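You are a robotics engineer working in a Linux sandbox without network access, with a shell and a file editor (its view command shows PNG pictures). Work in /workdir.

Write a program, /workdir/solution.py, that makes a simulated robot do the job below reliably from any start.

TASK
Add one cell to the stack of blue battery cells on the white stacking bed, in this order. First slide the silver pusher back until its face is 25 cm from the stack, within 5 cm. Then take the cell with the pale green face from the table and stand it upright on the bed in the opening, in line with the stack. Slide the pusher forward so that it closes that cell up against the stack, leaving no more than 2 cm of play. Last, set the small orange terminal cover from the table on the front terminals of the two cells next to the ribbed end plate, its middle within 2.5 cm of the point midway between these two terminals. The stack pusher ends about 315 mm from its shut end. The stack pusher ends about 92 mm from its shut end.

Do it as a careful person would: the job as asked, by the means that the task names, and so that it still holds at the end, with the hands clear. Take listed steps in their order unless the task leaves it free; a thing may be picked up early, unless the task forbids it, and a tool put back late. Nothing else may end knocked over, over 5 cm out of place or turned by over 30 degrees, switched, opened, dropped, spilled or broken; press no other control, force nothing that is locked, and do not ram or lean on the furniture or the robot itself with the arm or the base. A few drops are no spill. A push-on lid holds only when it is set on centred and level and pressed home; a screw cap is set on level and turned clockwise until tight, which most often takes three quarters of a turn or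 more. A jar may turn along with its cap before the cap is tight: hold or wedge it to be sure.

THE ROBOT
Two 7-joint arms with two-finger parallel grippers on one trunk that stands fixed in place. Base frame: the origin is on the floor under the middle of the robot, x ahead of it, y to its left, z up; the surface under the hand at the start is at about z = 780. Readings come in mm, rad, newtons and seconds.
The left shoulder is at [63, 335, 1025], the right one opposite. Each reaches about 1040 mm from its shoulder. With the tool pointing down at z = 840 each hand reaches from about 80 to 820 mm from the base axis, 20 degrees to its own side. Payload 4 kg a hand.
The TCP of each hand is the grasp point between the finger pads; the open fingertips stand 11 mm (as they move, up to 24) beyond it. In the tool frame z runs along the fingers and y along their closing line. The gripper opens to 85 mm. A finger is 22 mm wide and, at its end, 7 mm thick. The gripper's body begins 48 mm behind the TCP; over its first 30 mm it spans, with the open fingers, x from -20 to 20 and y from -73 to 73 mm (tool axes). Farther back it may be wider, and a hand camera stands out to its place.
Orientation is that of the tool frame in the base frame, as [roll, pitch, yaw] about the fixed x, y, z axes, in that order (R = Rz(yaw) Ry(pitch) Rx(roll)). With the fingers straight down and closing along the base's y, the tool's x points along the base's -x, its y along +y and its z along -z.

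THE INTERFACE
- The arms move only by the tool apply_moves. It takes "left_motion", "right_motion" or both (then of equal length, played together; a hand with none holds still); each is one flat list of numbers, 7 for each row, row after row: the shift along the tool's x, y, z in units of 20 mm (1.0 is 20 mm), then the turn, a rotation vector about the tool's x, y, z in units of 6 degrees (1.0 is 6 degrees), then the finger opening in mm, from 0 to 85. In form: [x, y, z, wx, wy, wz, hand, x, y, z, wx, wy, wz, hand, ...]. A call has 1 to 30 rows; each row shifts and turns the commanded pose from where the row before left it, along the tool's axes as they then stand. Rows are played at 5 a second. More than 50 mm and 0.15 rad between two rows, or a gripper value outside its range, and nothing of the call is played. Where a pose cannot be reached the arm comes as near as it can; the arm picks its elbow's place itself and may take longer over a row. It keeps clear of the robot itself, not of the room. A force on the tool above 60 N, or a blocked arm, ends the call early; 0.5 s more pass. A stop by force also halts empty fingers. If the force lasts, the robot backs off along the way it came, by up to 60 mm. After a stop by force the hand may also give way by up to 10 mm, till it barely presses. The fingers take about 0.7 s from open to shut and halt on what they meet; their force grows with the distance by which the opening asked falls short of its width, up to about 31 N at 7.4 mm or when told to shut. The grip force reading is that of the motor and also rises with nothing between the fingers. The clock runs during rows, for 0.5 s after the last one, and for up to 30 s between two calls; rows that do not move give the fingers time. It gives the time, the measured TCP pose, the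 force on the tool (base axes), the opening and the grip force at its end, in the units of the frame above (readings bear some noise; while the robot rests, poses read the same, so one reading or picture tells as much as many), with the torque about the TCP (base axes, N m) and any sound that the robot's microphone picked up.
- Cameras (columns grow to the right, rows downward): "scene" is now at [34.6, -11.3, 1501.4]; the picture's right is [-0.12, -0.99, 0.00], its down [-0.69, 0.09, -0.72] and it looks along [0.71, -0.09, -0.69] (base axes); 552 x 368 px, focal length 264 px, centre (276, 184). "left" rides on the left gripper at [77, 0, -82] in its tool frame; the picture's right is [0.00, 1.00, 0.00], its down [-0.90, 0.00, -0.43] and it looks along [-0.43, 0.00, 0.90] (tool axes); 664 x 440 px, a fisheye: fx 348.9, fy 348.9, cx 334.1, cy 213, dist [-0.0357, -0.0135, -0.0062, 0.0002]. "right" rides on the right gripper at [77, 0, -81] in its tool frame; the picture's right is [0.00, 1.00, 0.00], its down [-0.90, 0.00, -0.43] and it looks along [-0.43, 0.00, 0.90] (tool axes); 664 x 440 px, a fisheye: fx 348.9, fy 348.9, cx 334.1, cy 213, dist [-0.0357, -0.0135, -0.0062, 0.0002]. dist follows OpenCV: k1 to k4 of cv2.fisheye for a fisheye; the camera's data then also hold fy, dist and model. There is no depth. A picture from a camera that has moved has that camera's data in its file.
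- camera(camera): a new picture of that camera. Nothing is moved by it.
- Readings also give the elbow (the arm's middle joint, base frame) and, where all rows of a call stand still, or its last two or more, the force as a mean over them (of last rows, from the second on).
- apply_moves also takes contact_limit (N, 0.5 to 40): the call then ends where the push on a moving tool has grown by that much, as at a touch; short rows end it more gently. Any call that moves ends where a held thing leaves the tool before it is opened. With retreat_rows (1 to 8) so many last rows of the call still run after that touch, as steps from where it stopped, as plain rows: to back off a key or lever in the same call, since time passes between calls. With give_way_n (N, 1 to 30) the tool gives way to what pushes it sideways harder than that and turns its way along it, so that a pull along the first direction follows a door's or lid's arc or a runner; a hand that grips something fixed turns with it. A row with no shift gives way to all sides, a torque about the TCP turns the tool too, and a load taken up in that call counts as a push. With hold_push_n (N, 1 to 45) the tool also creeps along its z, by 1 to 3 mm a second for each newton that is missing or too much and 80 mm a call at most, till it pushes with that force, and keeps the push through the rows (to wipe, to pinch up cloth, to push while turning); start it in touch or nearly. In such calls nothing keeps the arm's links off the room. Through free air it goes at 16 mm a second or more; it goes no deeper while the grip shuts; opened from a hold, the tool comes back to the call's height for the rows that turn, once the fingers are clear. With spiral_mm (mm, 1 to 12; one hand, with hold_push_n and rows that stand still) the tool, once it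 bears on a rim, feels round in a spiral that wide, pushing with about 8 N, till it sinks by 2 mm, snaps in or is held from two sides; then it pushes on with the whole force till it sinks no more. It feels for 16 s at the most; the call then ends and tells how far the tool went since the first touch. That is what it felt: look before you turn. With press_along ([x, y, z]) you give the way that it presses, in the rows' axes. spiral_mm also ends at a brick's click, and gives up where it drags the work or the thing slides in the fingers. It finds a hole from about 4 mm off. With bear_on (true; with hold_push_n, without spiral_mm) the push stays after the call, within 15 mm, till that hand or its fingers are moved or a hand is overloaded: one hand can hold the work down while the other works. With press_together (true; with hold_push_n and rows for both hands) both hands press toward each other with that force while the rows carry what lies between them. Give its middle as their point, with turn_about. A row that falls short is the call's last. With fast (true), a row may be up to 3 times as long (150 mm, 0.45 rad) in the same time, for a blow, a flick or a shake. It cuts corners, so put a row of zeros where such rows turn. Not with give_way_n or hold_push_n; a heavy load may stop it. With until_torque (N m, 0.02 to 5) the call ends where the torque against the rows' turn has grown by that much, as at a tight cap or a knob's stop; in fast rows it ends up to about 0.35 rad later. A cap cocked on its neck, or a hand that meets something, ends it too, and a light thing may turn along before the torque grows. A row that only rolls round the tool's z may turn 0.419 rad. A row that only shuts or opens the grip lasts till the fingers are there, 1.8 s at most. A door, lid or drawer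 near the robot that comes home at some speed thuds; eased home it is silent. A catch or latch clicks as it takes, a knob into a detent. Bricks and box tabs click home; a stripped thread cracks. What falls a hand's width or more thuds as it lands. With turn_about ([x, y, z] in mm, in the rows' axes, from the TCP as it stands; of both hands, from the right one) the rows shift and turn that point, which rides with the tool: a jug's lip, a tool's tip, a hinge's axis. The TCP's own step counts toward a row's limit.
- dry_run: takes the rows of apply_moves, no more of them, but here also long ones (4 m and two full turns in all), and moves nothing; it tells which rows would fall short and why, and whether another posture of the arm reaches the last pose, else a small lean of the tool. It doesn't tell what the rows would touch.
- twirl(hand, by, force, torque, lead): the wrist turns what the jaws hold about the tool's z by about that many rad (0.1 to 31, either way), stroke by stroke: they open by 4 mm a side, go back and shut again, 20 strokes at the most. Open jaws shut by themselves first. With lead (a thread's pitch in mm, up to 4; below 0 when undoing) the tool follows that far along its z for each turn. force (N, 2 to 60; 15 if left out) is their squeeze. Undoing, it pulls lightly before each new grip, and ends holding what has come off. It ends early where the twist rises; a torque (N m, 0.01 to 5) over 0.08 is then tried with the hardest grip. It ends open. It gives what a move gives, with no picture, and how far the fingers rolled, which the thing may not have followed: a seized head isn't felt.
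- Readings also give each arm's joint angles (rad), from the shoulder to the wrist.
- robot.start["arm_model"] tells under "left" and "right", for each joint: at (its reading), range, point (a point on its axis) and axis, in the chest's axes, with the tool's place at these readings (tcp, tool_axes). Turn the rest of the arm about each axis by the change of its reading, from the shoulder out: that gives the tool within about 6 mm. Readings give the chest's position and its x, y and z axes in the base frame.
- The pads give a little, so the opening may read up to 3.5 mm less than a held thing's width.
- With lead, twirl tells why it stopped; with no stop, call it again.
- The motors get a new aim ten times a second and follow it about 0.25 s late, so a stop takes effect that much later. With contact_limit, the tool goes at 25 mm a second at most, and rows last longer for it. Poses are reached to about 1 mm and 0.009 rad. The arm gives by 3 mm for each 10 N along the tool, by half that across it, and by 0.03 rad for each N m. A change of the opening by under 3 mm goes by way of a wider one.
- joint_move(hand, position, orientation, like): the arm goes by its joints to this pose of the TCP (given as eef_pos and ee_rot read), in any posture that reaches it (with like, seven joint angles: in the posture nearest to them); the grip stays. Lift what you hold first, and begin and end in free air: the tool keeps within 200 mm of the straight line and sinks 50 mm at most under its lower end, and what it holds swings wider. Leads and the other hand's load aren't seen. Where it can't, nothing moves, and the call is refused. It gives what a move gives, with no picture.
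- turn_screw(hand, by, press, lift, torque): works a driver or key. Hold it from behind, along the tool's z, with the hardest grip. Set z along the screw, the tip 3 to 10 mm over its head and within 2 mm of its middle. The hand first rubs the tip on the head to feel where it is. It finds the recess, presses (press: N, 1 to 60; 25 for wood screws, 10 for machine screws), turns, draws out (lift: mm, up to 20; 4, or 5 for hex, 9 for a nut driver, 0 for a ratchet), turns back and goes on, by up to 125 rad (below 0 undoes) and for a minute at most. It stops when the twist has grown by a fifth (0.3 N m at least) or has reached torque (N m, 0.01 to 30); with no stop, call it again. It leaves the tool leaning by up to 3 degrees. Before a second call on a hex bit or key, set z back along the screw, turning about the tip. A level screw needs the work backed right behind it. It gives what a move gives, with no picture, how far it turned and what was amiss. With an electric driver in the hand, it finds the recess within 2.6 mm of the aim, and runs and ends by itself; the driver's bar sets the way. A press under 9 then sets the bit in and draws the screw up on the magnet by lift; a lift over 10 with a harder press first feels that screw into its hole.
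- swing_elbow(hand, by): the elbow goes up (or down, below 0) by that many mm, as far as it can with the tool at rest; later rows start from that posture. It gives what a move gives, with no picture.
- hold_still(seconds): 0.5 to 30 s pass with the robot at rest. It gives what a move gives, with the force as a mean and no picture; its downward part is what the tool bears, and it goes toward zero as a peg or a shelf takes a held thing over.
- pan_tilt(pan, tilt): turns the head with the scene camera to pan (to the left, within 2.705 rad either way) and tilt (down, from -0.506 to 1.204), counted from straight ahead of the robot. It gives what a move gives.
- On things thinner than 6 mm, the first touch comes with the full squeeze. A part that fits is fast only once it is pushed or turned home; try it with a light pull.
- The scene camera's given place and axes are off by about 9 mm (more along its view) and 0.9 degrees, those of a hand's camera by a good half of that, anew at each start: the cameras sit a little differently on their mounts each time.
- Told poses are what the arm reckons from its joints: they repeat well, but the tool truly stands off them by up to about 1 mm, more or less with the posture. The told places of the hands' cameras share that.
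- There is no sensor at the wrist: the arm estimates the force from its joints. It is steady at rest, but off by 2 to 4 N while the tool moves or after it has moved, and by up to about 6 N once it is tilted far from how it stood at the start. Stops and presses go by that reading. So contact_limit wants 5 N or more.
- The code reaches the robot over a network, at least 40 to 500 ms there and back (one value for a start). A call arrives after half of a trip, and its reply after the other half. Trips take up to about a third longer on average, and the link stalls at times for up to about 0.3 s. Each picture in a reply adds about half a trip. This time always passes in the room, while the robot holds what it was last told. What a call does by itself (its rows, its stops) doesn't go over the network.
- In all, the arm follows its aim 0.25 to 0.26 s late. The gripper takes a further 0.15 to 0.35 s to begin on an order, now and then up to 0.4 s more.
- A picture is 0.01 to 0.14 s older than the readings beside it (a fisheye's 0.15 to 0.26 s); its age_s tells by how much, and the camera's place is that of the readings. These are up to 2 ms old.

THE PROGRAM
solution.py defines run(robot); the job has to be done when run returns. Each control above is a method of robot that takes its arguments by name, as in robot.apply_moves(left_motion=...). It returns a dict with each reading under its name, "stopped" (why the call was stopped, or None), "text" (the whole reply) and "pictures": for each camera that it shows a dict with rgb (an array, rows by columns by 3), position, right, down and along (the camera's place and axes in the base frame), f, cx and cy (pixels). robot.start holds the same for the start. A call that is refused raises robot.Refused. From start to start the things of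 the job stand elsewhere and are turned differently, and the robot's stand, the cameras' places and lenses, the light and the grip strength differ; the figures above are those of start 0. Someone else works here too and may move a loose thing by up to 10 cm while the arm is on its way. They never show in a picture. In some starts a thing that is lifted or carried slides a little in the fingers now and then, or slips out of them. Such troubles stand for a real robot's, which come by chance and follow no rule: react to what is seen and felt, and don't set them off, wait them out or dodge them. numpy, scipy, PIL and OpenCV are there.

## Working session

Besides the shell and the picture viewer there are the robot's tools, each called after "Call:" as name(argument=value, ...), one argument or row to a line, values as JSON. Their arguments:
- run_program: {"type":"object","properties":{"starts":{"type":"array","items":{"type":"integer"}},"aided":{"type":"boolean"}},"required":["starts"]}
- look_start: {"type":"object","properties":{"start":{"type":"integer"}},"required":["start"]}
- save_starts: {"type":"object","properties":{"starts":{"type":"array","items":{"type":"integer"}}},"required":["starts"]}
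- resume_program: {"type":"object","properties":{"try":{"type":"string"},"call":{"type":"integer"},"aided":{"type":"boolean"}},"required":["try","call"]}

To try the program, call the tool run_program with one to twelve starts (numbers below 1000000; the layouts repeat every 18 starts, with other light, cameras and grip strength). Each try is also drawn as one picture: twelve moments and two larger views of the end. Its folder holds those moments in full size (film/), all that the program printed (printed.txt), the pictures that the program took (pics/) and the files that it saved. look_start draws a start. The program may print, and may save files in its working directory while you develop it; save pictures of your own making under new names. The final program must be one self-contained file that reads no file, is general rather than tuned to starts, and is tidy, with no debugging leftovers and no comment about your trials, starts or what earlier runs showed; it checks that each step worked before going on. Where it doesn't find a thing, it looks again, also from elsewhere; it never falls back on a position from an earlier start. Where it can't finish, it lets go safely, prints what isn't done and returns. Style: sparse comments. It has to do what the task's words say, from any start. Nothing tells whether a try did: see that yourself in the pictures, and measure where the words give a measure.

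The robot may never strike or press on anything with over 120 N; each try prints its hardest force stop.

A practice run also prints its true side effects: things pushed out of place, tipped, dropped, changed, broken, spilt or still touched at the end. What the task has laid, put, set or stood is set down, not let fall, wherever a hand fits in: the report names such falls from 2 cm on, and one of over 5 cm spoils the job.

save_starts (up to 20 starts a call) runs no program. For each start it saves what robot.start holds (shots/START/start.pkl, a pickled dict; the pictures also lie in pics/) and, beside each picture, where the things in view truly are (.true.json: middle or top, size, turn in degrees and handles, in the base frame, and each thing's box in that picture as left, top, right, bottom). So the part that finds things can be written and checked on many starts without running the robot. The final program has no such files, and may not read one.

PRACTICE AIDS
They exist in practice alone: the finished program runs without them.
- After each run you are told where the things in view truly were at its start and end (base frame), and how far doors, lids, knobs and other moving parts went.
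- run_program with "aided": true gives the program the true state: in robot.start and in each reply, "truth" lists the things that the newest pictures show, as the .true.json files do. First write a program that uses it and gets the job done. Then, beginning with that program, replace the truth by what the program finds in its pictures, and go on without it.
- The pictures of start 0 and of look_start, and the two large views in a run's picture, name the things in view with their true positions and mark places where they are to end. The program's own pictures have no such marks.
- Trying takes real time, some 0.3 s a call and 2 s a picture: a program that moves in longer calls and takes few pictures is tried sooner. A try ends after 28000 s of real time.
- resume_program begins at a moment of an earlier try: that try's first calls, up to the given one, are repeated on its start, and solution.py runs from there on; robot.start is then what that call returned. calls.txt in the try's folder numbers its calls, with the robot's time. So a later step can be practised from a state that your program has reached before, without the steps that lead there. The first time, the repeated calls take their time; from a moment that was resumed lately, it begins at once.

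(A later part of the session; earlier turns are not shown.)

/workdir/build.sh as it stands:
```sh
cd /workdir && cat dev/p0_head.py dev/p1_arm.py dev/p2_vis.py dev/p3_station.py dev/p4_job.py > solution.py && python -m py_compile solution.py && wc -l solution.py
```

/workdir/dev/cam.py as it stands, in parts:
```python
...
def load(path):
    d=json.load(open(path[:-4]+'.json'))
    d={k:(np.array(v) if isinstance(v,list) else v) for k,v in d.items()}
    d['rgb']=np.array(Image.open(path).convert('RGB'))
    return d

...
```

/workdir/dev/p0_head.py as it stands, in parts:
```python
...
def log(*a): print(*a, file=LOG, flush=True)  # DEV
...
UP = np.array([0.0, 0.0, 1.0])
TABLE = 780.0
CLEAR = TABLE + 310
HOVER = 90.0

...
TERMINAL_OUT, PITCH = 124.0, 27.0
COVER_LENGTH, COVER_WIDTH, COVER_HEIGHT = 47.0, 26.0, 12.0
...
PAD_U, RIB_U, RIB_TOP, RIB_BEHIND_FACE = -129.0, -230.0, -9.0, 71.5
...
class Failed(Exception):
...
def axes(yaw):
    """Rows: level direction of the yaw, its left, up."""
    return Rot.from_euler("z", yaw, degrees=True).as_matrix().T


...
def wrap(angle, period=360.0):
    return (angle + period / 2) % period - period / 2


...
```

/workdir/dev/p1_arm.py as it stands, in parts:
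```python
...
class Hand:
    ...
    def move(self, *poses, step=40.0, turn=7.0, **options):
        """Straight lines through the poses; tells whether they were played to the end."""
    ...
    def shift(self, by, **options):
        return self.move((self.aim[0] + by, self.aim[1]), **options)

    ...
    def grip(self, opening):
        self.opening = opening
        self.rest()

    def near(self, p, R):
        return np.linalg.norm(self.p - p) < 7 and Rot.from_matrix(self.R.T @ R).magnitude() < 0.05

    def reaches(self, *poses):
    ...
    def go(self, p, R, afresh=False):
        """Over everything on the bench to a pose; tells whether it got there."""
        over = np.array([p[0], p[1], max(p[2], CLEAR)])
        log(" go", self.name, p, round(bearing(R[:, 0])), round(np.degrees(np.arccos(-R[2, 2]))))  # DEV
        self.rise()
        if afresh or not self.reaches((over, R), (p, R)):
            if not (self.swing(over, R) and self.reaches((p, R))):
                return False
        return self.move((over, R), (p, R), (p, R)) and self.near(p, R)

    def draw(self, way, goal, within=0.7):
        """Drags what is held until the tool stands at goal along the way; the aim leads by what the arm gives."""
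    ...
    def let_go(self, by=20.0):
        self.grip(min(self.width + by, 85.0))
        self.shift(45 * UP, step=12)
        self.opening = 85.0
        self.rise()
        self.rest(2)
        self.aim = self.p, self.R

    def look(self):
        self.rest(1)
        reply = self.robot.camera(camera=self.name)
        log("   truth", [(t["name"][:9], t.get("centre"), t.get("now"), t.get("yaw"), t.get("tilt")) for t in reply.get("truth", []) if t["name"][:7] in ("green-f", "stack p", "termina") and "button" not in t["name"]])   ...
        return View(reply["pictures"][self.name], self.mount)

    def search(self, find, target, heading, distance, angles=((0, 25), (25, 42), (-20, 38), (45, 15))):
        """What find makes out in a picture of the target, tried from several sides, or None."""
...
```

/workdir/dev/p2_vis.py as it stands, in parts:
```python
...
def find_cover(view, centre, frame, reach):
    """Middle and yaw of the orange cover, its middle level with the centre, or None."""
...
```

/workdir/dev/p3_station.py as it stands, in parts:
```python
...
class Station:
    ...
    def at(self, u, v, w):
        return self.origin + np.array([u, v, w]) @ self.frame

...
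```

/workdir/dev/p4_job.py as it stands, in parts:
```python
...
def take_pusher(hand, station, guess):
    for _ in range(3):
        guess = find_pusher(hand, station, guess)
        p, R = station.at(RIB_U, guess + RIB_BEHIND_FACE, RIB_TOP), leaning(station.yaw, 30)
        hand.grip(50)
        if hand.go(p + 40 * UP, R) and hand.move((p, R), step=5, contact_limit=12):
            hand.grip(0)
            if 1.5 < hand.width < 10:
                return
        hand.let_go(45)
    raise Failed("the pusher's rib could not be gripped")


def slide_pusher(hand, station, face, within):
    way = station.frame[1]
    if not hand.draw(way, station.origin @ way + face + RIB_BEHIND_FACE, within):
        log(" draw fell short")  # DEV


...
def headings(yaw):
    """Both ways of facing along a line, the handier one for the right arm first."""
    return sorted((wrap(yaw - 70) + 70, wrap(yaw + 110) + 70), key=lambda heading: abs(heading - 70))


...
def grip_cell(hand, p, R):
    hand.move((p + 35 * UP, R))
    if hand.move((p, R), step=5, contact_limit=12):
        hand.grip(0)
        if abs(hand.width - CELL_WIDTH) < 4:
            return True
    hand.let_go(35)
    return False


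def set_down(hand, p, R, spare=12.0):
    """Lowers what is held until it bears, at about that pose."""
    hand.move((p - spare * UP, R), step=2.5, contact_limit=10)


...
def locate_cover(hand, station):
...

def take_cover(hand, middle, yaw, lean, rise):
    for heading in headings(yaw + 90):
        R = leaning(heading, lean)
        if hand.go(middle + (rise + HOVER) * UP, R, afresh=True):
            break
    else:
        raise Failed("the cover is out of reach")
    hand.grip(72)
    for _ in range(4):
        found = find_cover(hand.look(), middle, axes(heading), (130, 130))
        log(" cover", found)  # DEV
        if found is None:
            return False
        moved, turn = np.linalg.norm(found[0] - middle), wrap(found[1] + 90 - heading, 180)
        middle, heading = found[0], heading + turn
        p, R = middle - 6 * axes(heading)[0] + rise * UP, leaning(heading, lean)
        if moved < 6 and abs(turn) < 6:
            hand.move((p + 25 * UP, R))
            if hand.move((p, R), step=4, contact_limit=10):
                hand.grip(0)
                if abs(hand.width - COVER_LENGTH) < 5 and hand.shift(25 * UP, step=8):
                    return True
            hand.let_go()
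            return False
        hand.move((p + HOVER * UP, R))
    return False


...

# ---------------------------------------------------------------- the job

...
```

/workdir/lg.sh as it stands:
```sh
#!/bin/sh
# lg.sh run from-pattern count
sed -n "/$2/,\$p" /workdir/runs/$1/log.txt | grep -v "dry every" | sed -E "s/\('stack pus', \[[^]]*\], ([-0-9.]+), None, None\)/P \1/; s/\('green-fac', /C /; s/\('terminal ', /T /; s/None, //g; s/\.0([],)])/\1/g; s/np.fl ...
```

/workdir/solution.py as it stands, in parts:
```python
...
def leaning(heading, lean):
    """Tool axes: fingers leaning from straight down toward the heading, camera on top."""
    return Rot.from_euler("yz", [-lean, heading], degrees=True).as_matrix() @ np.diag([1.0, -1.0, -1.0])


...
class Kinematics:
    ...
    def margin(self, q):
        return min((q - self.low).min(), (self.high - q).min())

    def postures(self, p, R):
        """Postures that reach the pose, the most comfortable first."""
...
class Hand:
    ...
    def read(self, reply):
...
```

View /workdir/runs/012_start8/film.png

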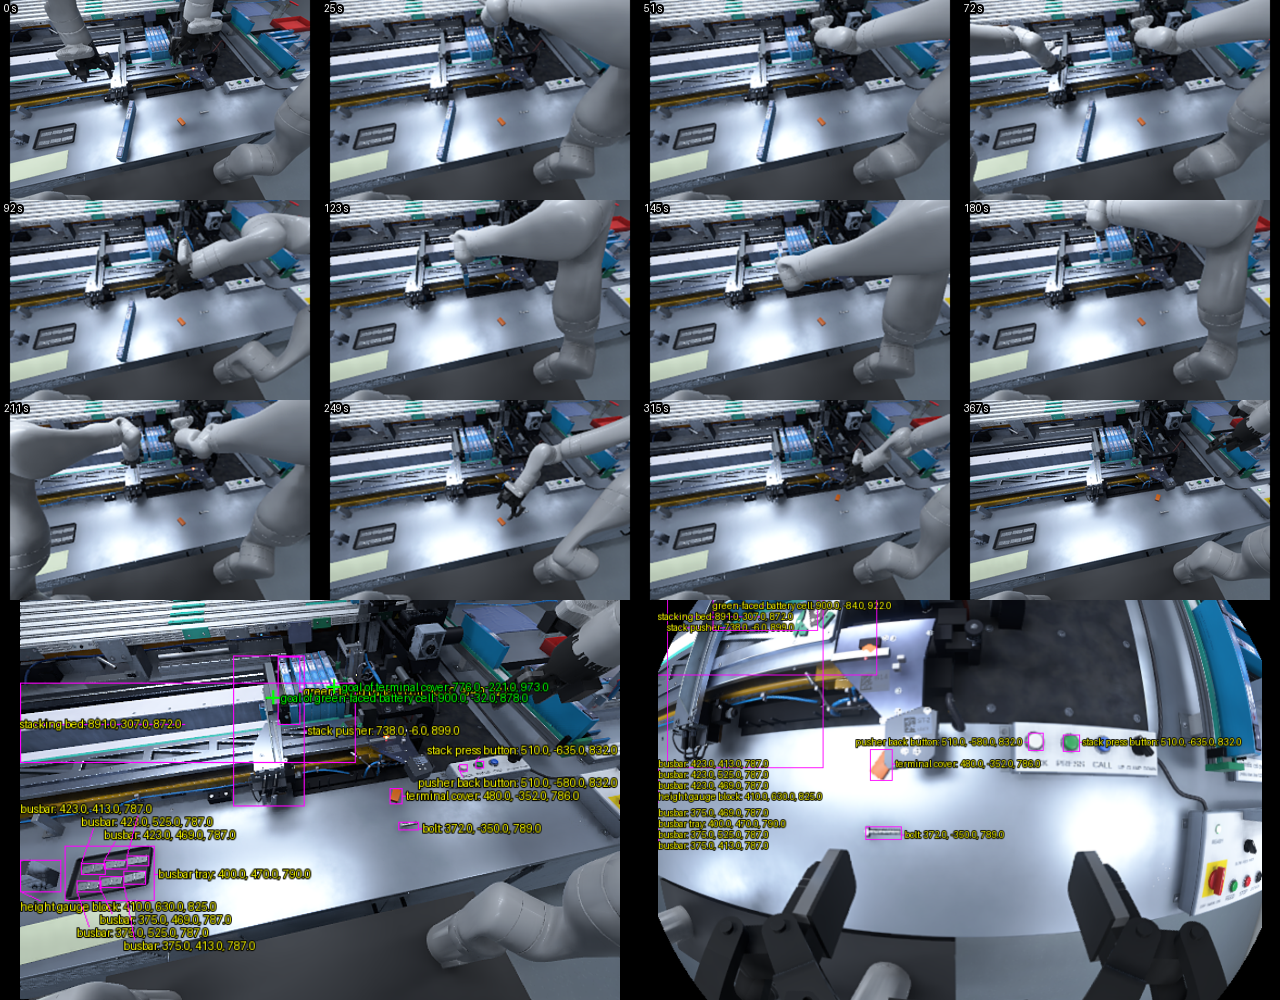

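View /workdir/runs/012_start8/film/10_315s.png

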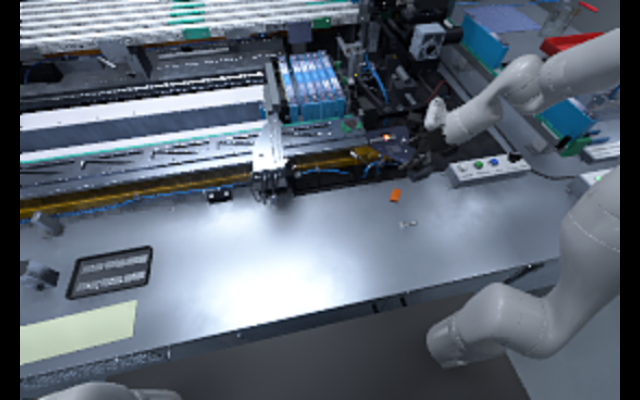

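```bash
cd /workdir; for r in 012_start4 012_start17 012_start1 012_start3 012_start5 012_start16; do echo == $r; ./lg.sh $r "" 1000 | grep -n "stopped\|truth\|refused\|fall short\|fell short\|terminal" | grep -v "changed by a" | awk '{k=$0; sub(/^[0-9]+:/,"",k); if (k!=p) print; p=k}' | cut -c1-170 | head -40; done
```

```text
== 012_start4
== 012_start17
== 012_start1
== 012_start3
== 012_start5
== 012_start16sed: -e expression #1, char 0: no previous regular expression
sed: -e expression #1, char 0: no previous regular expression
sed: -e expression #1, char 0: no previous regular expression
sed: -e expression #1, char 0: no previous regular expression
sed: -e expression #1, char 0: no previous regular expression
sed: -e expression #1, char 0: no previous regular expression
```

```bash
cd /workdir; for r in 012_start4 012_start17 012_start5 ; do echo == $r; ./lg.sh $r "go" 1000 | grep -n "stopped\|truth\|refused\|fall short\|fell short\|terminal" | grep -v "changed by a" | awk '{k=$0; sub(/^[0-9]+:/,"",k); if (k!=p) print; p=k}' | cut -c1-170 | head -40; done
```

```text
== 012_start4
8: truth [P -80, C [329, 30, 827], 111, 0), T [324, -237, 786], 91, 0)]
65: truth [P -211.3, C [329, 30, 827], 111, 0), T [324, -237, 786], 91, 0)]
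81: terminal [286.9 145.2 875. ] [[-2.5 -0. 0. ]]
86: . right 108.6 [ 342.8 17.6 1069.6] off [0. 0. 0.] F [ 1.1 0.5 -0.9] w 0.0 [-0. 0.3 -0.5 1.9 -0.9 1.1 1.9] stopped in row 11 (right hand): the held thing left the tool
88: truth [P -211.3, C [338, 32, 827], 111, 0), T [324, -237, 786], 91, 0)]
106: terminal [293.9 147.3 875. ] [[-1.3 0.3 0. ]]
114: truth [P -211.3, C [679, -97, 979], 0, 0), T [324, -237, 786], 91, 0)]
123: truth [P -211.3, C [680, -98, 950], 0, 0), T [324, -237, 786], 91, 0)]
131: terminal [557.5 -98.6 997.4] [[-0. 0.3 0. ]]
137: truth [P -211.3, C [800, -96, 950], 0, 0), T [324, -237, 786], 91, 0)]
140: truth [P -211.3, C [809, -96, 942], 0, 8), T [324, -237, 786], 91, 0)]
143: truth [P -211.3, C [909, -98, 943], 0, 10), T [324, -237, 786], 91, 0)]
146: truth [P -211.3, C [903, -97, 927], 0, 3), T [324, -237, 786], 91, 0)]
149: truth [P -211.3, C [903, -98, 924], 0, 1), T [324, -237, 786], 91, 0)]
159: truth [P -211.3, C [899, -97, 922], -1, 0), T [324, -237, 786], 91, 0)]
187: truth [P 0.7, C [899, -127, 922], 0, 0), T [324, -237, 786], 91, 0)]
195: truth [P 6.6, C [899, -133, 922], 0, 0), T [324, -237, 786], 91, 0)]
219: dry right hand would fall short: row 2 (row 2: joint 4 at its end (1 is at the shoulder); short by 56.0 mm and 0.0 rad; no clear posture reaches the last 
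225: truth [P 6.6, C [899, -133, 922], 0, 0), T [324, -237, 786], 91, 0)]
238: truth [P 6.6, C [899, -133, 922], 0, 0), T [367, -276, 786], 96, 0)]
243: dry right hand would fall short: row 2 (row 2: joint 4 at its end (1 is at the shoulder); short by 47.0 mm and 0.0 rad; no clear posture reaches the last 
249: truth [P 6.6, C [899, -133, 922], 0, 0), T [367, -276, 786], 96, 0)]
259: truth [P 6.6, C [899, -133, 922], 0, 0), T [774, -271, 999], -90, 1)]
268: truth [P 6.6, C [899, -133, 922], 0, 0), T [780, -266, 978], -89, 7)]
== 012_start17
8: truth [P -80, C [387, 169, 827], 46, 0), T [375, -170, 786], 17, 0)]
65: truth [P -211.9, C [381, 175, 827], 49, 0), T [375, -170, 786], 17, 0)]
81: terminal [463.3 267.6 875. ] [[-0.5 -0.9 0. ]]
88: truth [P -211.9, C [680, 4, 980], 0, 0), T [375, -170, 786], 17, 0)]
97: truth [P -211.9, C [680, 3, 950], 0, 0), T [375, -170, 786], 17, 0)]
105: terminal [555.7 2.6 998.1] [[ 0.1 -0. 0. ]]
111: truth [P -211.9, C [802, 5, 950], 0, 0), T [375, -170, 786], 17, 0)]
114: truth [P -211.9, C [811, 4, 942], 0, 8), T [375, -170, 786], 17, 0)]
117: truth [P -211.9, C [910, 2, 941], 0, 9), T [375, -170, 786], 17, 0)]
120: truth [P -211.9, C [905, 3, 927], 0, 2), T [375, -170, 786], 17, 0)]
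123: truth [P -211.9, C [904, 3, 924], 0, 1), T [375, -170, 786], 17, 0)]
134: truth [P -211.9, C [901, 3, 922], 0, 0), T [375, -170, 786], 17, 0)]
162: truth [P -1.5, C [901, -25, 922], 0, 0), T [375, -170, 786], 17, 0)]
170: truth [P 6.1, C [901, -33, 922], 0, 0), T [375, -170, 786], 17, 0)]
181: truth [P 6.2, C [901, -33, 922], 0, 0), T [375, -170, 786], 17, 0)]
210: truth [P 6.2, C [901, -33, 922], 0, 0), T [307, -131, 786], 1, 0)]
227: truth [P 6.2, C [901, -33, 922], 0, 0), T [778, -172, 1000], -90, 0)]
236: truth [P 6.2, C [901, -33, 922], 0, 0), T [783, -167, 978], -91, 7)]
== 012_start5
8: truth [P -80, C [348, 60, 827], -40, 0), T [372, -265, 786], 136, 0)]
65: truth [P -212.8, C [348, 60, 827], -40, 0), T [372, -265, 786], 136, 0)]
84: terminal [252.8 140.5 875. ] [[ 0.4 -0.6 0. ]]
92: truth [P -212.8, C [683, -96, 974], -180, 7), T [372, -265, 786], 136, 0)]
101: truth [P -212.8, C [688, -95, 950], -180, 0), T [372, -265, 786], 136, 0)]
109: terminal [565.4 -94.3 997.8] [[-0.7 -0.5 0. ]]
115: truth [P -212.8, C [803, -93, 948], -180, 2), T [372, -265, 786], 136, 0)]
118: truth [P -212.8, C [809, -94, 944], -179, 9), T [372, -265, 786], 136, 0)]
121: truth [P -212.8, C [908, -95, 945], -180, 10), T [372, -265, 786], 136, 0)]
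124: truth [P -212.8, C [903, -94, 928], 180, 3), T [372, -265, 786], 136, 0)]
127: truth [P -212.8, C [902, -94, 924], 180, 1), T [372, -265, 786], 136, 0)]
141: truth [P -212.8, C [901, -94, 922], 180, 0), T [372, -265, 786], 136, 0)]
163: truth [P -3, C [901, -123, 922], 180, 0), T [372, -265, 786], 136, 0)]
171: truth [P 6.9, C [901, -133, 922], 180, 0), T [372, -265, 786], 136, 0)]
182: truth [P 7, C [901, -133, 922], 180, 0), T [372, -265, 786], 136, 0)]
```

```bash
cd /workdir; ls shots | head -30; cat > dev/k1.py <<'E'
import pickle, numpy as np, os
os.chdir('/tmp')
exec(open('/workdir/solution.py').read())
st=pickle.load(open('/workdir/shots/0/start.pkl','rb'))
K=Kinematics(st,'right')
print(K.low,K.high)
for lean in (0,10,15,20,30):
    out=[]
    for g in ((770,-171),(770,-271),(820,-171),(820,-271)):
        for z in (1000,1045):
            ps=K.postures(np.array([*g,z]),leaning(0,lean))
            out.append(round(ps[0][3],2) if ps else None)
    print(lean,out)
for lean in (10,20,30):
  for pos in ((300,-130),(300,-240),(320,-320),(375,-170),(450,-200),(250,-200)):
    out=''
    for h in range(-180,180,20):
        ps=K.postures(np.array([*pos,805.]),leaning(h,lean))
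        out+=' %4.2f'%max(K.margin(q) for q in ps) if ps else '   --'
    print(lean,pos,out)
E
python dev/k1.py
```

```text
0
1
10
11
12
13
14
15
16
17
2
3
4
5
6
7
8
9
[-3.1 -2.2 -3.1  0.  -3.1 -2.  -3.1] [3.1 2.2 3.1 2.5 3.1 2.  3.1]
0 [None, None, None, None, None, None, None, None]
10 [np.float64(0.23), None, np.float64(0.46), np.float64(0.09), None, None, None, None]
15 [np.float64(0.58), np.float64(0.36), np.float64(0.71), np.float64(0.55), None, None, np.float64(0.03), None]
20 [np.float64(0.79), np.float64(0.65), np.float64(0.9), np.float64(0.77), np.float64(0.36), None, np.float64(0.55), np.float64(0.31)]
30 [np.float64(1.11), np.float64(1.01), np.float64(1.2), np.float64(1.1), np.float64(0.85), np.float64(0.72), np.float64(0.95), np.float64(0.84)]
10 (300, -130)  0.40 0.42 0.36 0.32 0.36 0.36 0.30 0.25 0.19 0.15 0.11 0.10 0.12 0.15 0.20 0.25 0.31 0.36
10 (300, -240)  0.25 0.26 0.26 0.24 0.18 0.14 0.08 0.03   --   --   --   --   -- 0.03 0.09 0.14 0.19 0.23
10 (320, -320)  0.28 0.27 0.25 0.20 0.15 0.10 0.05   --   --   --   --   -- 0.03 0.10 0.15 0.19 0.23 0.26
10 (375, -170)  0.49 0.38 0.31 0.33 0.49 0.45 0.40 0.34 0.28 0.25 0.23 0.24 0.26 0.31 0.36 0.41 0.47 0.52
10 (450, -200)  0.42 0.33 0.29 0.37 0.63 0.61 0.55 0.49 0.44 0.41 0.41 0.43 0.45 0.52 0.57 0.63 0.69 0.67
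10 (250, -200)  0.16 0.18 0.18 0.18 0.15 0.11 0.04   --   --   --   --   --   --   --   -- 0.02 0.08 0.12
20 (300, -130)  0.53 0.39 0.33 0.28 0.33 0.40 0.35 0.24 0.14 0.03   --   --   -- 0.04 0.15 0.25 0.36 0.46
20 (300, -240)  0.40 0.37 0.31 0.31 0.28 0.19 0.09   --   --   --   --   --   --   -- 0.10 0.19 0.29 0.35
20 (320, -320)  0.37 0.32 0.30 0.30 0.21 0.11 0.00   --   --   --   --   --   -- 0.10 0.21 0.29 0.36 0.41
20 (375, -170)  0.43 0.35 0.27 0.30 0.35 0.51 0.41 0.29 0.19 0.10 0.06 0.07 0.13 0.23 0.34 0.45 0.56 0.61
20 (450, -200)  0.38 0.30 0.26 0.33 0.46 0.66 0.54 0.42 0.33 0.26 0.24 0.26 0.35 0.45 0.57 0.69 0.75 0.55
20 (250, -200)  0.29 0.33 0.33 0.30 0.24 0.18 0.09   --   --   --   --   --   --   --   -- 0.05 0.15 0.23
30 (300, -130)  0.44 0.36 0.30 0.26 0.30 0.41 0.42 0.27 0.09   --   --   --   --   -- 0.12 0.28 0.43 0.56
30 (300, -240)  0.38 0.34 0.29 0.28 0.31 0.26 0.12   --   --   --   --   --   --   -- 0.13 0.27 0.39 0.43
30 (320, -320)  0.35 0.30 0.27 0.30 0.28 0.14   --   --   --   --   --   --   -- 0.13 0.27 0.39 0.43 0.39
30 (375, -170)  0.39 0.32 0.25 0.28 0.32 0.49 0.44 0.27 0.11   --   --   -- 0.02 0.18 0.35 0.50 0.64 0.51
30 (450, -200)  0.36 0.27 0.24 0.30 0.37 0.56 0.55 0.37 0.22 0.11 0.07 0.13 0.25 0.42 0.58 0.76 0.63 0.47
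30 (250, -200)  0.40 0.37 0.33 0.27 0.30 0.28 0.15 0.02   --   --   --   --   --   --   -- 0.10 0.23 0.34
```

```bash
cd /workdir; python - <<'E'
import json,glob
for s in range(18):
    try: t=json.load(open(glob.glob(f'shots/{s}/pics/*scene*.true.json')[0]))
    except Exception as e: print(s,e); continue
    t=t if isinstance(t,list) else t.get('things',t)
    print(s,[(x['name'][:7],x.get('centre'),x.get('yaw')) for x in t if x['name'][:7] in('green-f','termina','bolt','stackin')])
print(json.dumps(t)[:2500])
E
ls runs/012_start8/pics | tail -40 | head -30
```

```text
0 [('green-f', [414.0, 89.0, 827.0], 109.0), ('stackin', [891.0, 307.0, 872.0], -90.0), ('termina', [431.0, -199.0, 786.0], 94.0), ('bolt', [452.0, -350.0, 789.0], -90.0)]
1 [('green-f', [353.0, 149.0, 827.0], -37.0), ('stackin', [891.0, 357.0, 872.0], -90.0), ('termina', [355.0, -131.0, 786.0], 2.0), ('bolt', [383.0, -300.0, 789.0], -90.0)]
2 [('green-f', [338.0, 142.0, 827.0], 111.0), ('stackin', [891.0, 357.0, 872.0], -90.0), ('termina', [374.0, -167.0, 786.0], 146.0), ('bolt', [400.0, -300.0, 789.0], -90.0)]
3 [('green-f', [429.0, 116.0, 827.0], -44.0), ('stackin', [891.0, 307.0, 872.0], -90.0), ('termina', [412.0, -185.0, 786.0], 137.0), ('bolt', [408.0, -350.0, 789.0], -90.0)]
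4 [('green-f', [329.0, 30.0, 827.0], 111.0), ('stackin', [891.0, 257.0, 872.0], -90.0), ('termina', [324.0, -237.0, 786.0], 91.0)]
5 [('green-f', [348.0, 60.0, 827.0], -40.0), ('stackin', [891.0, 257.0, 872.0], -90.0), ('termina', [372.0, -265.0, 786.0], 136.0), ('bolt', [345.0, -400.0, 789.0], -90.0)]
6 [('green-f', [374.0, 127.0, 827.0], 115.0), ('stackin', [891.0, 357.0, 872.0], -90.0), ('termina', [379.0, -157.0, 786.0], -2.0)]
7 [('green-f', [446.0, 100.0, 827.0], -90.0), ('stackin', [891.0, 307.0, 872.0], -90.0), ('termina', [417.0, -181.0, 786.0], -99.0)]
8 [('green-f', [341.0, 91.0, 827.0], 164.0), ('stackin', [891.0, 307.0, 872.0], -90.0), ('termina', [342.0, -201.0, 786.0], 23.0), ('bolt', [372.0, -350.0, 789.0], -90.0)]
9 [('green-f', [389.0, 108.0, 827.0], -53.0), ('stackin', [891.0, 307.0, 872.0], -90.0), ('termina', [400.0, -202.0, 786.0], -140.0), ('bolt', [354.0, -350.0, 789.0], -90.0)]
10 [('green-f', [446.0, 31.0, 827.0], 132.0), ('stackin', [891.0, 257.0, 872.0], -90.0), ('termina', [427.0, -255.0, 786.0], -97.0), ('bolt', [463.0, -400.0, 789.0], -90.0)]
11 [('green-f', [383.0, 111.0, 827.0], 149.0), ('stackin', [891.0, 307.0, 872.0], -90.0), ('termina', [368.0, -200.0, 786.0], 0.0), ('bolt', [348.0, -350.0, 789.0], -90.0)]
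12 [('green-f', [394.0, 62.0, 827.0], -28.0), ('stackin', [891.0, 257.0, 872.0], -90.0), ('termina', [424.0, -239.0, 786.0], -88.0)]
13 [('green-f', [349.0, 118.0, 827.0], -104.0), ('stackin', [891.0, 307.0, 872.0], -90.0), ('termina', [340.0, -210.0, 786.0], -51.0), ('bolt', [347.0, -350.0, 789.0], -90.0)]
14 [('green-f', [402.0, 150.0, 827.0], -90.0), ('stackin', [891.0, 357.0, 872.0], -90.0), ('termina', [373.0, -134.0, 786.0], 84.0), ('bolt', [402.0, -300.0, 789.0], -90.0)]
15 [('green-f', [441.0, 100.0, 827.0], -90.0), ('stackin', [891.0, 307.0, 872.0], -90.0), ('termina', [429.0, -199.0, 786.0], -151.0), ('bolt', [441.0, -350.0, 789.0], -90.0)]
16 [('green-f', [514.0, 150.0, 827.0], -90.0), ('stackin', [941.0, 357.0, 872.0], -90.0), ('termina', [499.0, -134.0, 786.0], -75.0), ('bolt', [514.0, -300.0, 789.0], -90.0)]
17 [('green-f', [387.0, 169.0, 827.0], 46.0), ('stackin', [891.0, 357.0, 872.0], -90.0), ('termina', [375.0, -170.0, 786.0], 17.0), ('bolt', [397.0, -300.0, 789.0], -90.0)]
[{"name": "stack pusher", "centre": [738.0, 131.0, 899.0], "handles": [[680.0, 138.0, 952.0]], "moves": "slides", "axis": [0.0, -1.0, 0.0], "now": -80.0, "shut_open": [90.0, -500.0], "box": [232, 36, 319, 170]}, {"name": "green-faced battery cell", "centre": [387.0, 169.0, 827.0], "size": [300.0, 26.0, 95.0], "yaw": 46.0, "tilt": 0, "foot_top_z": [780.0, 875.0], "box": [219, 154, 282, 248]}, {"name": "stacking bed", "centre": [891.0, 357.0, 872.0], "size": [1206.0, 283.0, 4.0], "yaw": -90.0, "tilt": 0, "foot_top_z": [870.0, 874.0], "box": [78, 35, 348, 108]}, {"name": "terminal cover", "centre": [375.0, -170.0, 786.0], "size": [47.0, 26.0, 12.0], "yaw": 17.0, "tilt": 0, "foot_top_z": [780.0, 792.0], "box": [356, 223, 369, 240]}, {"name": "first two front terminals", "top": [776.0, -171.0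, 973.0], "size": [56.0, 40.0], "yaw": -90.0}, {"name": "bolt", "centre": [397.0, -300.0, 789.0], "size": [58.0, 20.0, 17.0], "yaw": -90.0, "tilt": 0, "foot_top_z": [780.0, 797.0], "box": [397, 229, 419, 237]}, {"name": "busbar", "centre": [423.0, 463.0, 787.0], "size": [52.0, 20.0, 5.0], "yaw": -91.0, "tilt": 0, "foot_top_z": [784.0, 789.0], "box": [156, 174, 173, 183]}, {"name": "busbar", "centre": [375.0, 463.0, 787.0], "size": [52.0, 20.0, 5.0], "yaw": -87.0, "tilt": 0, "foot_top_z": [784.0, 789.0], "box": [149, 187, 167, 195]}]
124_right.json
124_right.png
127_right.json
127_right.png
130_right.json
130_right.png
141_right.json
141_right.png
146_right.json
146_right.png
153_left.json
153_left.png
167_right.json
167_right.png
173_right.json
173_right.png
183_right.json
183_right.png
190_right.json
190_right.png
196_right.json
196_right.png
204_right.json
204_right.png
212_right.json
212_right.png
219_right.json
219_right.png
230_right.json
230_right.png
```

```bash
cd /workdir; cat dev/mont.py; python dev/mont.py /tmp/m.png 2 1 runs/012_start8/pics/{173,183,190,196}_right.png
```

```text
import sys
from PIL import Image
out, cols, scale, *fs = sys.argv[1:]
cols=int(cols); scale=float(scale)
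ims=[Image.open(f).convert('RGB') for f in fs]
w=int(max(i.width for i in ims)*scale); h=int(max(i.height for i in ims)*scale)
W=Image.new('RGB',(w*cols,h*((len(ims)+cols-1)//cols)))
for k,i in enumerate(ims): W.paste(i.resize((int(i.width*scale),int(i.height*scale)),Image.LANCZOS),(w*(k%cols),h*(k//cols)))
W.save(out)
```

View /tmp/m.png

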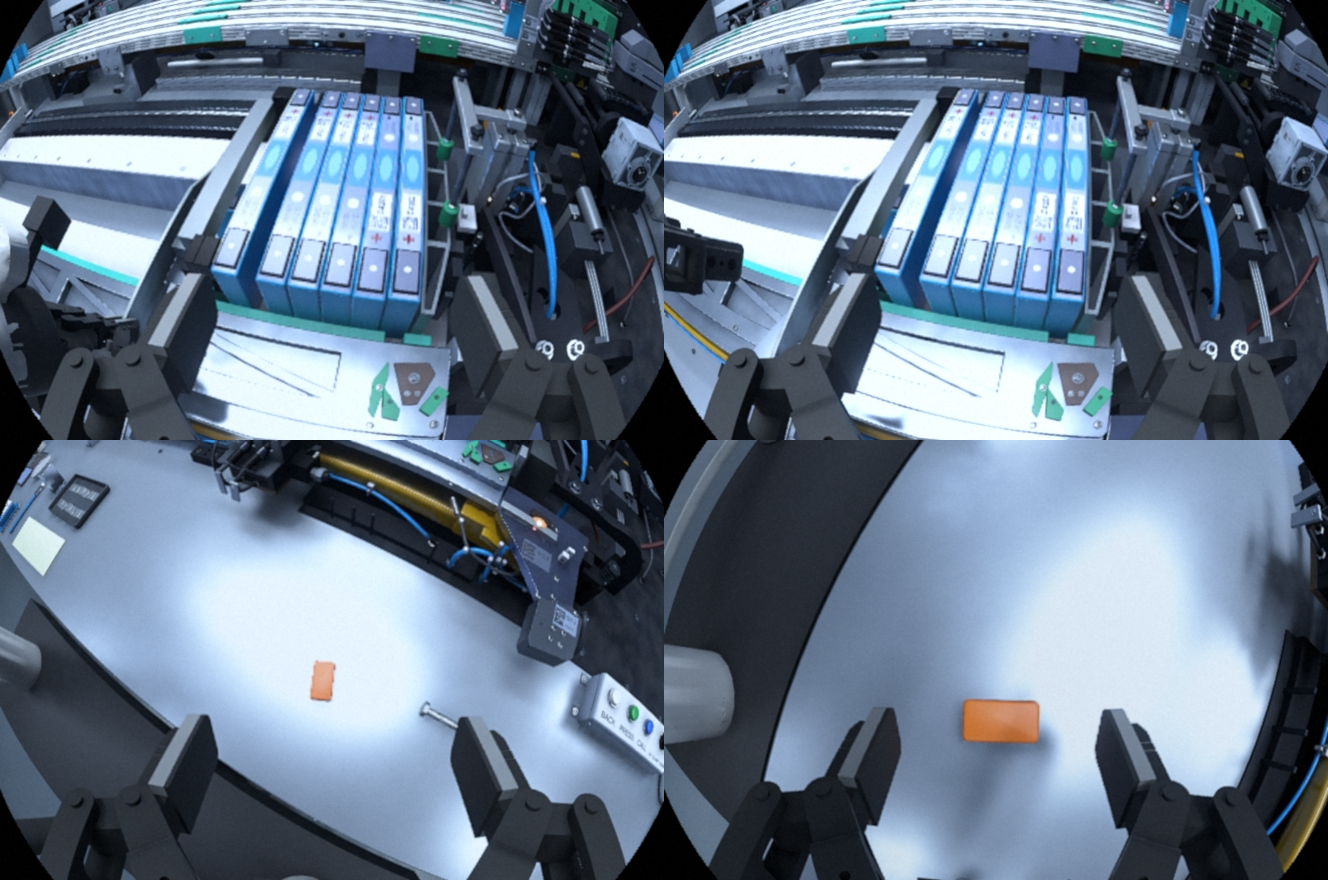

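```bash
cd /workdir; python - <<'E'
import re
p=open('dev/p1_arm.py').read()
p=p.replace('''        over = np.array([p[0], p[1], max(p[2], CLEAR)])
''','''        over, low = (np.array([p[0], p[1], max(p[2], z)]) for z in (CLEAR, LOW))
''')
p=p.replace('''        return self.move((over, R), (p, R), (p, R)) and self.near(p, R)
''','''        if not self.move((over, R), (low, R), (low, R)):
            return False
        return self.feel(p, R) if p[2] < LOW else self.near(p, R)

    def feel(self, p, R):
        """Slowly to a pose, stopping at a touch; tells whether it got there."""
        return self.move((p, R), step=5, contact_limit=11) and self.near(p, R)
''')
open('dev/p1_arm.py','w').write(p)
p=open('dev/p0_head.py').read()
p=p.replace("CLEAR = TABLE + 310\n","CLEAR, LOW = TABLE + 310, TABLE + 155\n")
open('dev/p0_head.py','w').write(p)
p=open('dev/p4_job.py').read()
p=p.replace("and hand.move((p, R), step=5, contact_limit=12):","and hand.feel(p, R):")
p=p.replace('''    hand.move((p + 35 * UP, R))
    if hand.move((p, R), step=5, contact_limit=12):
''','''    if hand.move((p + 50 * UP, R)) and hand.feel(p, R):
''')
p=p.replace('''    if not hand.draw(way, station.origin @ way + face + RIB_BEHIND_FACE, within):
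        log(" draw fell short")  # DEV
''','''    hand.draw(way, station.origin @ way + face + RIB_BEHIND_FACE, within)
''')
a=p.index("def take_cover"); b=p.index("# ---------------------------------------------------------------- the job")
p=p[:a]+'''def holding_cover(middle, heading):
    return middle - 6 * axes(heading)[0] + 20 * UP, leaning(heading, 30)


def take_cover(hand, middle, yaw):
    """Grips the cover by its ends, from whichever side is free, and lifts it."""
    for heading in headings(yaw + 90):
        p, R = holding_cover(middle, heading)
        if not any(hand.arm.margin(q) > 0.08 for q in hand.arm.postures(p, R)):
            continue
        hand.opening = 66.0
        if not (hand.go(p + HOVER * UP, R, afresh=True) and hand.reaches((p, R))):
            continue
        found = find_cover(hand.look(), middle, axes(heading), (130, 130))
        log(" cover", found)  # DEV
        if found is None or np.linalg.norm(found[0] - middle) > 12 or abs(wrap(found[1] - yaw, 180)) > 15:
            return False
        p, R = holding_cover(found[0], heading + wrap(found[1] + 90 - heading, 180))
        if hand.feel(p + 70 * UP, R) and hand.feel(p, R):
            hand.grip(0)
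            if abs(hand.width - COVER_LENGTH) < 5 and hand.shift(25 * UP, step=8):
                return True
            hand.let_go()
            return False
    return False


def fit_cover(hand, station):
    goal = station.at(-TERMINAL_OUT, station.cells[:2].mean(), max(station.first_top, 0) + COVER_HEIGHT / 2)
    p, R = holding_cover(goal - [3, 3, 0] @ station.frame, station.yaw)
    for _ in range(6):
        if not take_cover(hand, *locate_cover(hand, station)):
            continue
        way = [(hand.aim[0] + (p[2] + 35 - hand.aim[0][2]) * UP, hand.aim[1]), (p + 35 * UP, R), (p + 15 * UP, R)]
        if hand.reaches(*way):
            hand.move(*way, step=25, turn=5)
        else:
            hand.go(p + 15 * UP, R)
        hand.look()  # DEV
        if hand.width < COVER_WIDTH / 2:
            hand.let_go()
            continue
        set_down(hand, p, R, 7)
        hand.let_go(12)
        found = hand.search(lambda view: find_cover(view, goal, station.frame, (80, 80)), goal, station.yaw, 260)
        if found is not None and np.linalg.norm(found[0] - goal) < 15:
            return
    raise Failed("the cover could not be set on the terminals")


'''+p[b:]
open('dev/p4_job.py','w').write(p)
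E
sh build.sh; cat > ev.sh <<'E'
#!/bin/sh
# ev.sh run : notable events
grep -n "truth\|stopped\|refused\|fall short\|terminal \[\|found None\|gaps" /workdir/runs/$1/log.txt | sed -E "s/\('stack pus', \[[^]]*\], ([-0-9.]+), None, None\)/P \1/; s/\('green-fac', /C /; s/\('terminal ', /T /; s/None, //g; s/\.0([],)])/\1/g; s/np.float64//g; s/array//g; s/ +/ /g; s/off \[[^]]*\]//; s/\[[^]]*\] stopped in/STOP/; s/\((right|left) hand\)//" | awk '{k=$0; sub(/^[0-9]+:/,"",k); if (k!=p) print; p=k}' | cut -c1-150
E
chmod +x ev.sh
```

```text
781 solution.py
```

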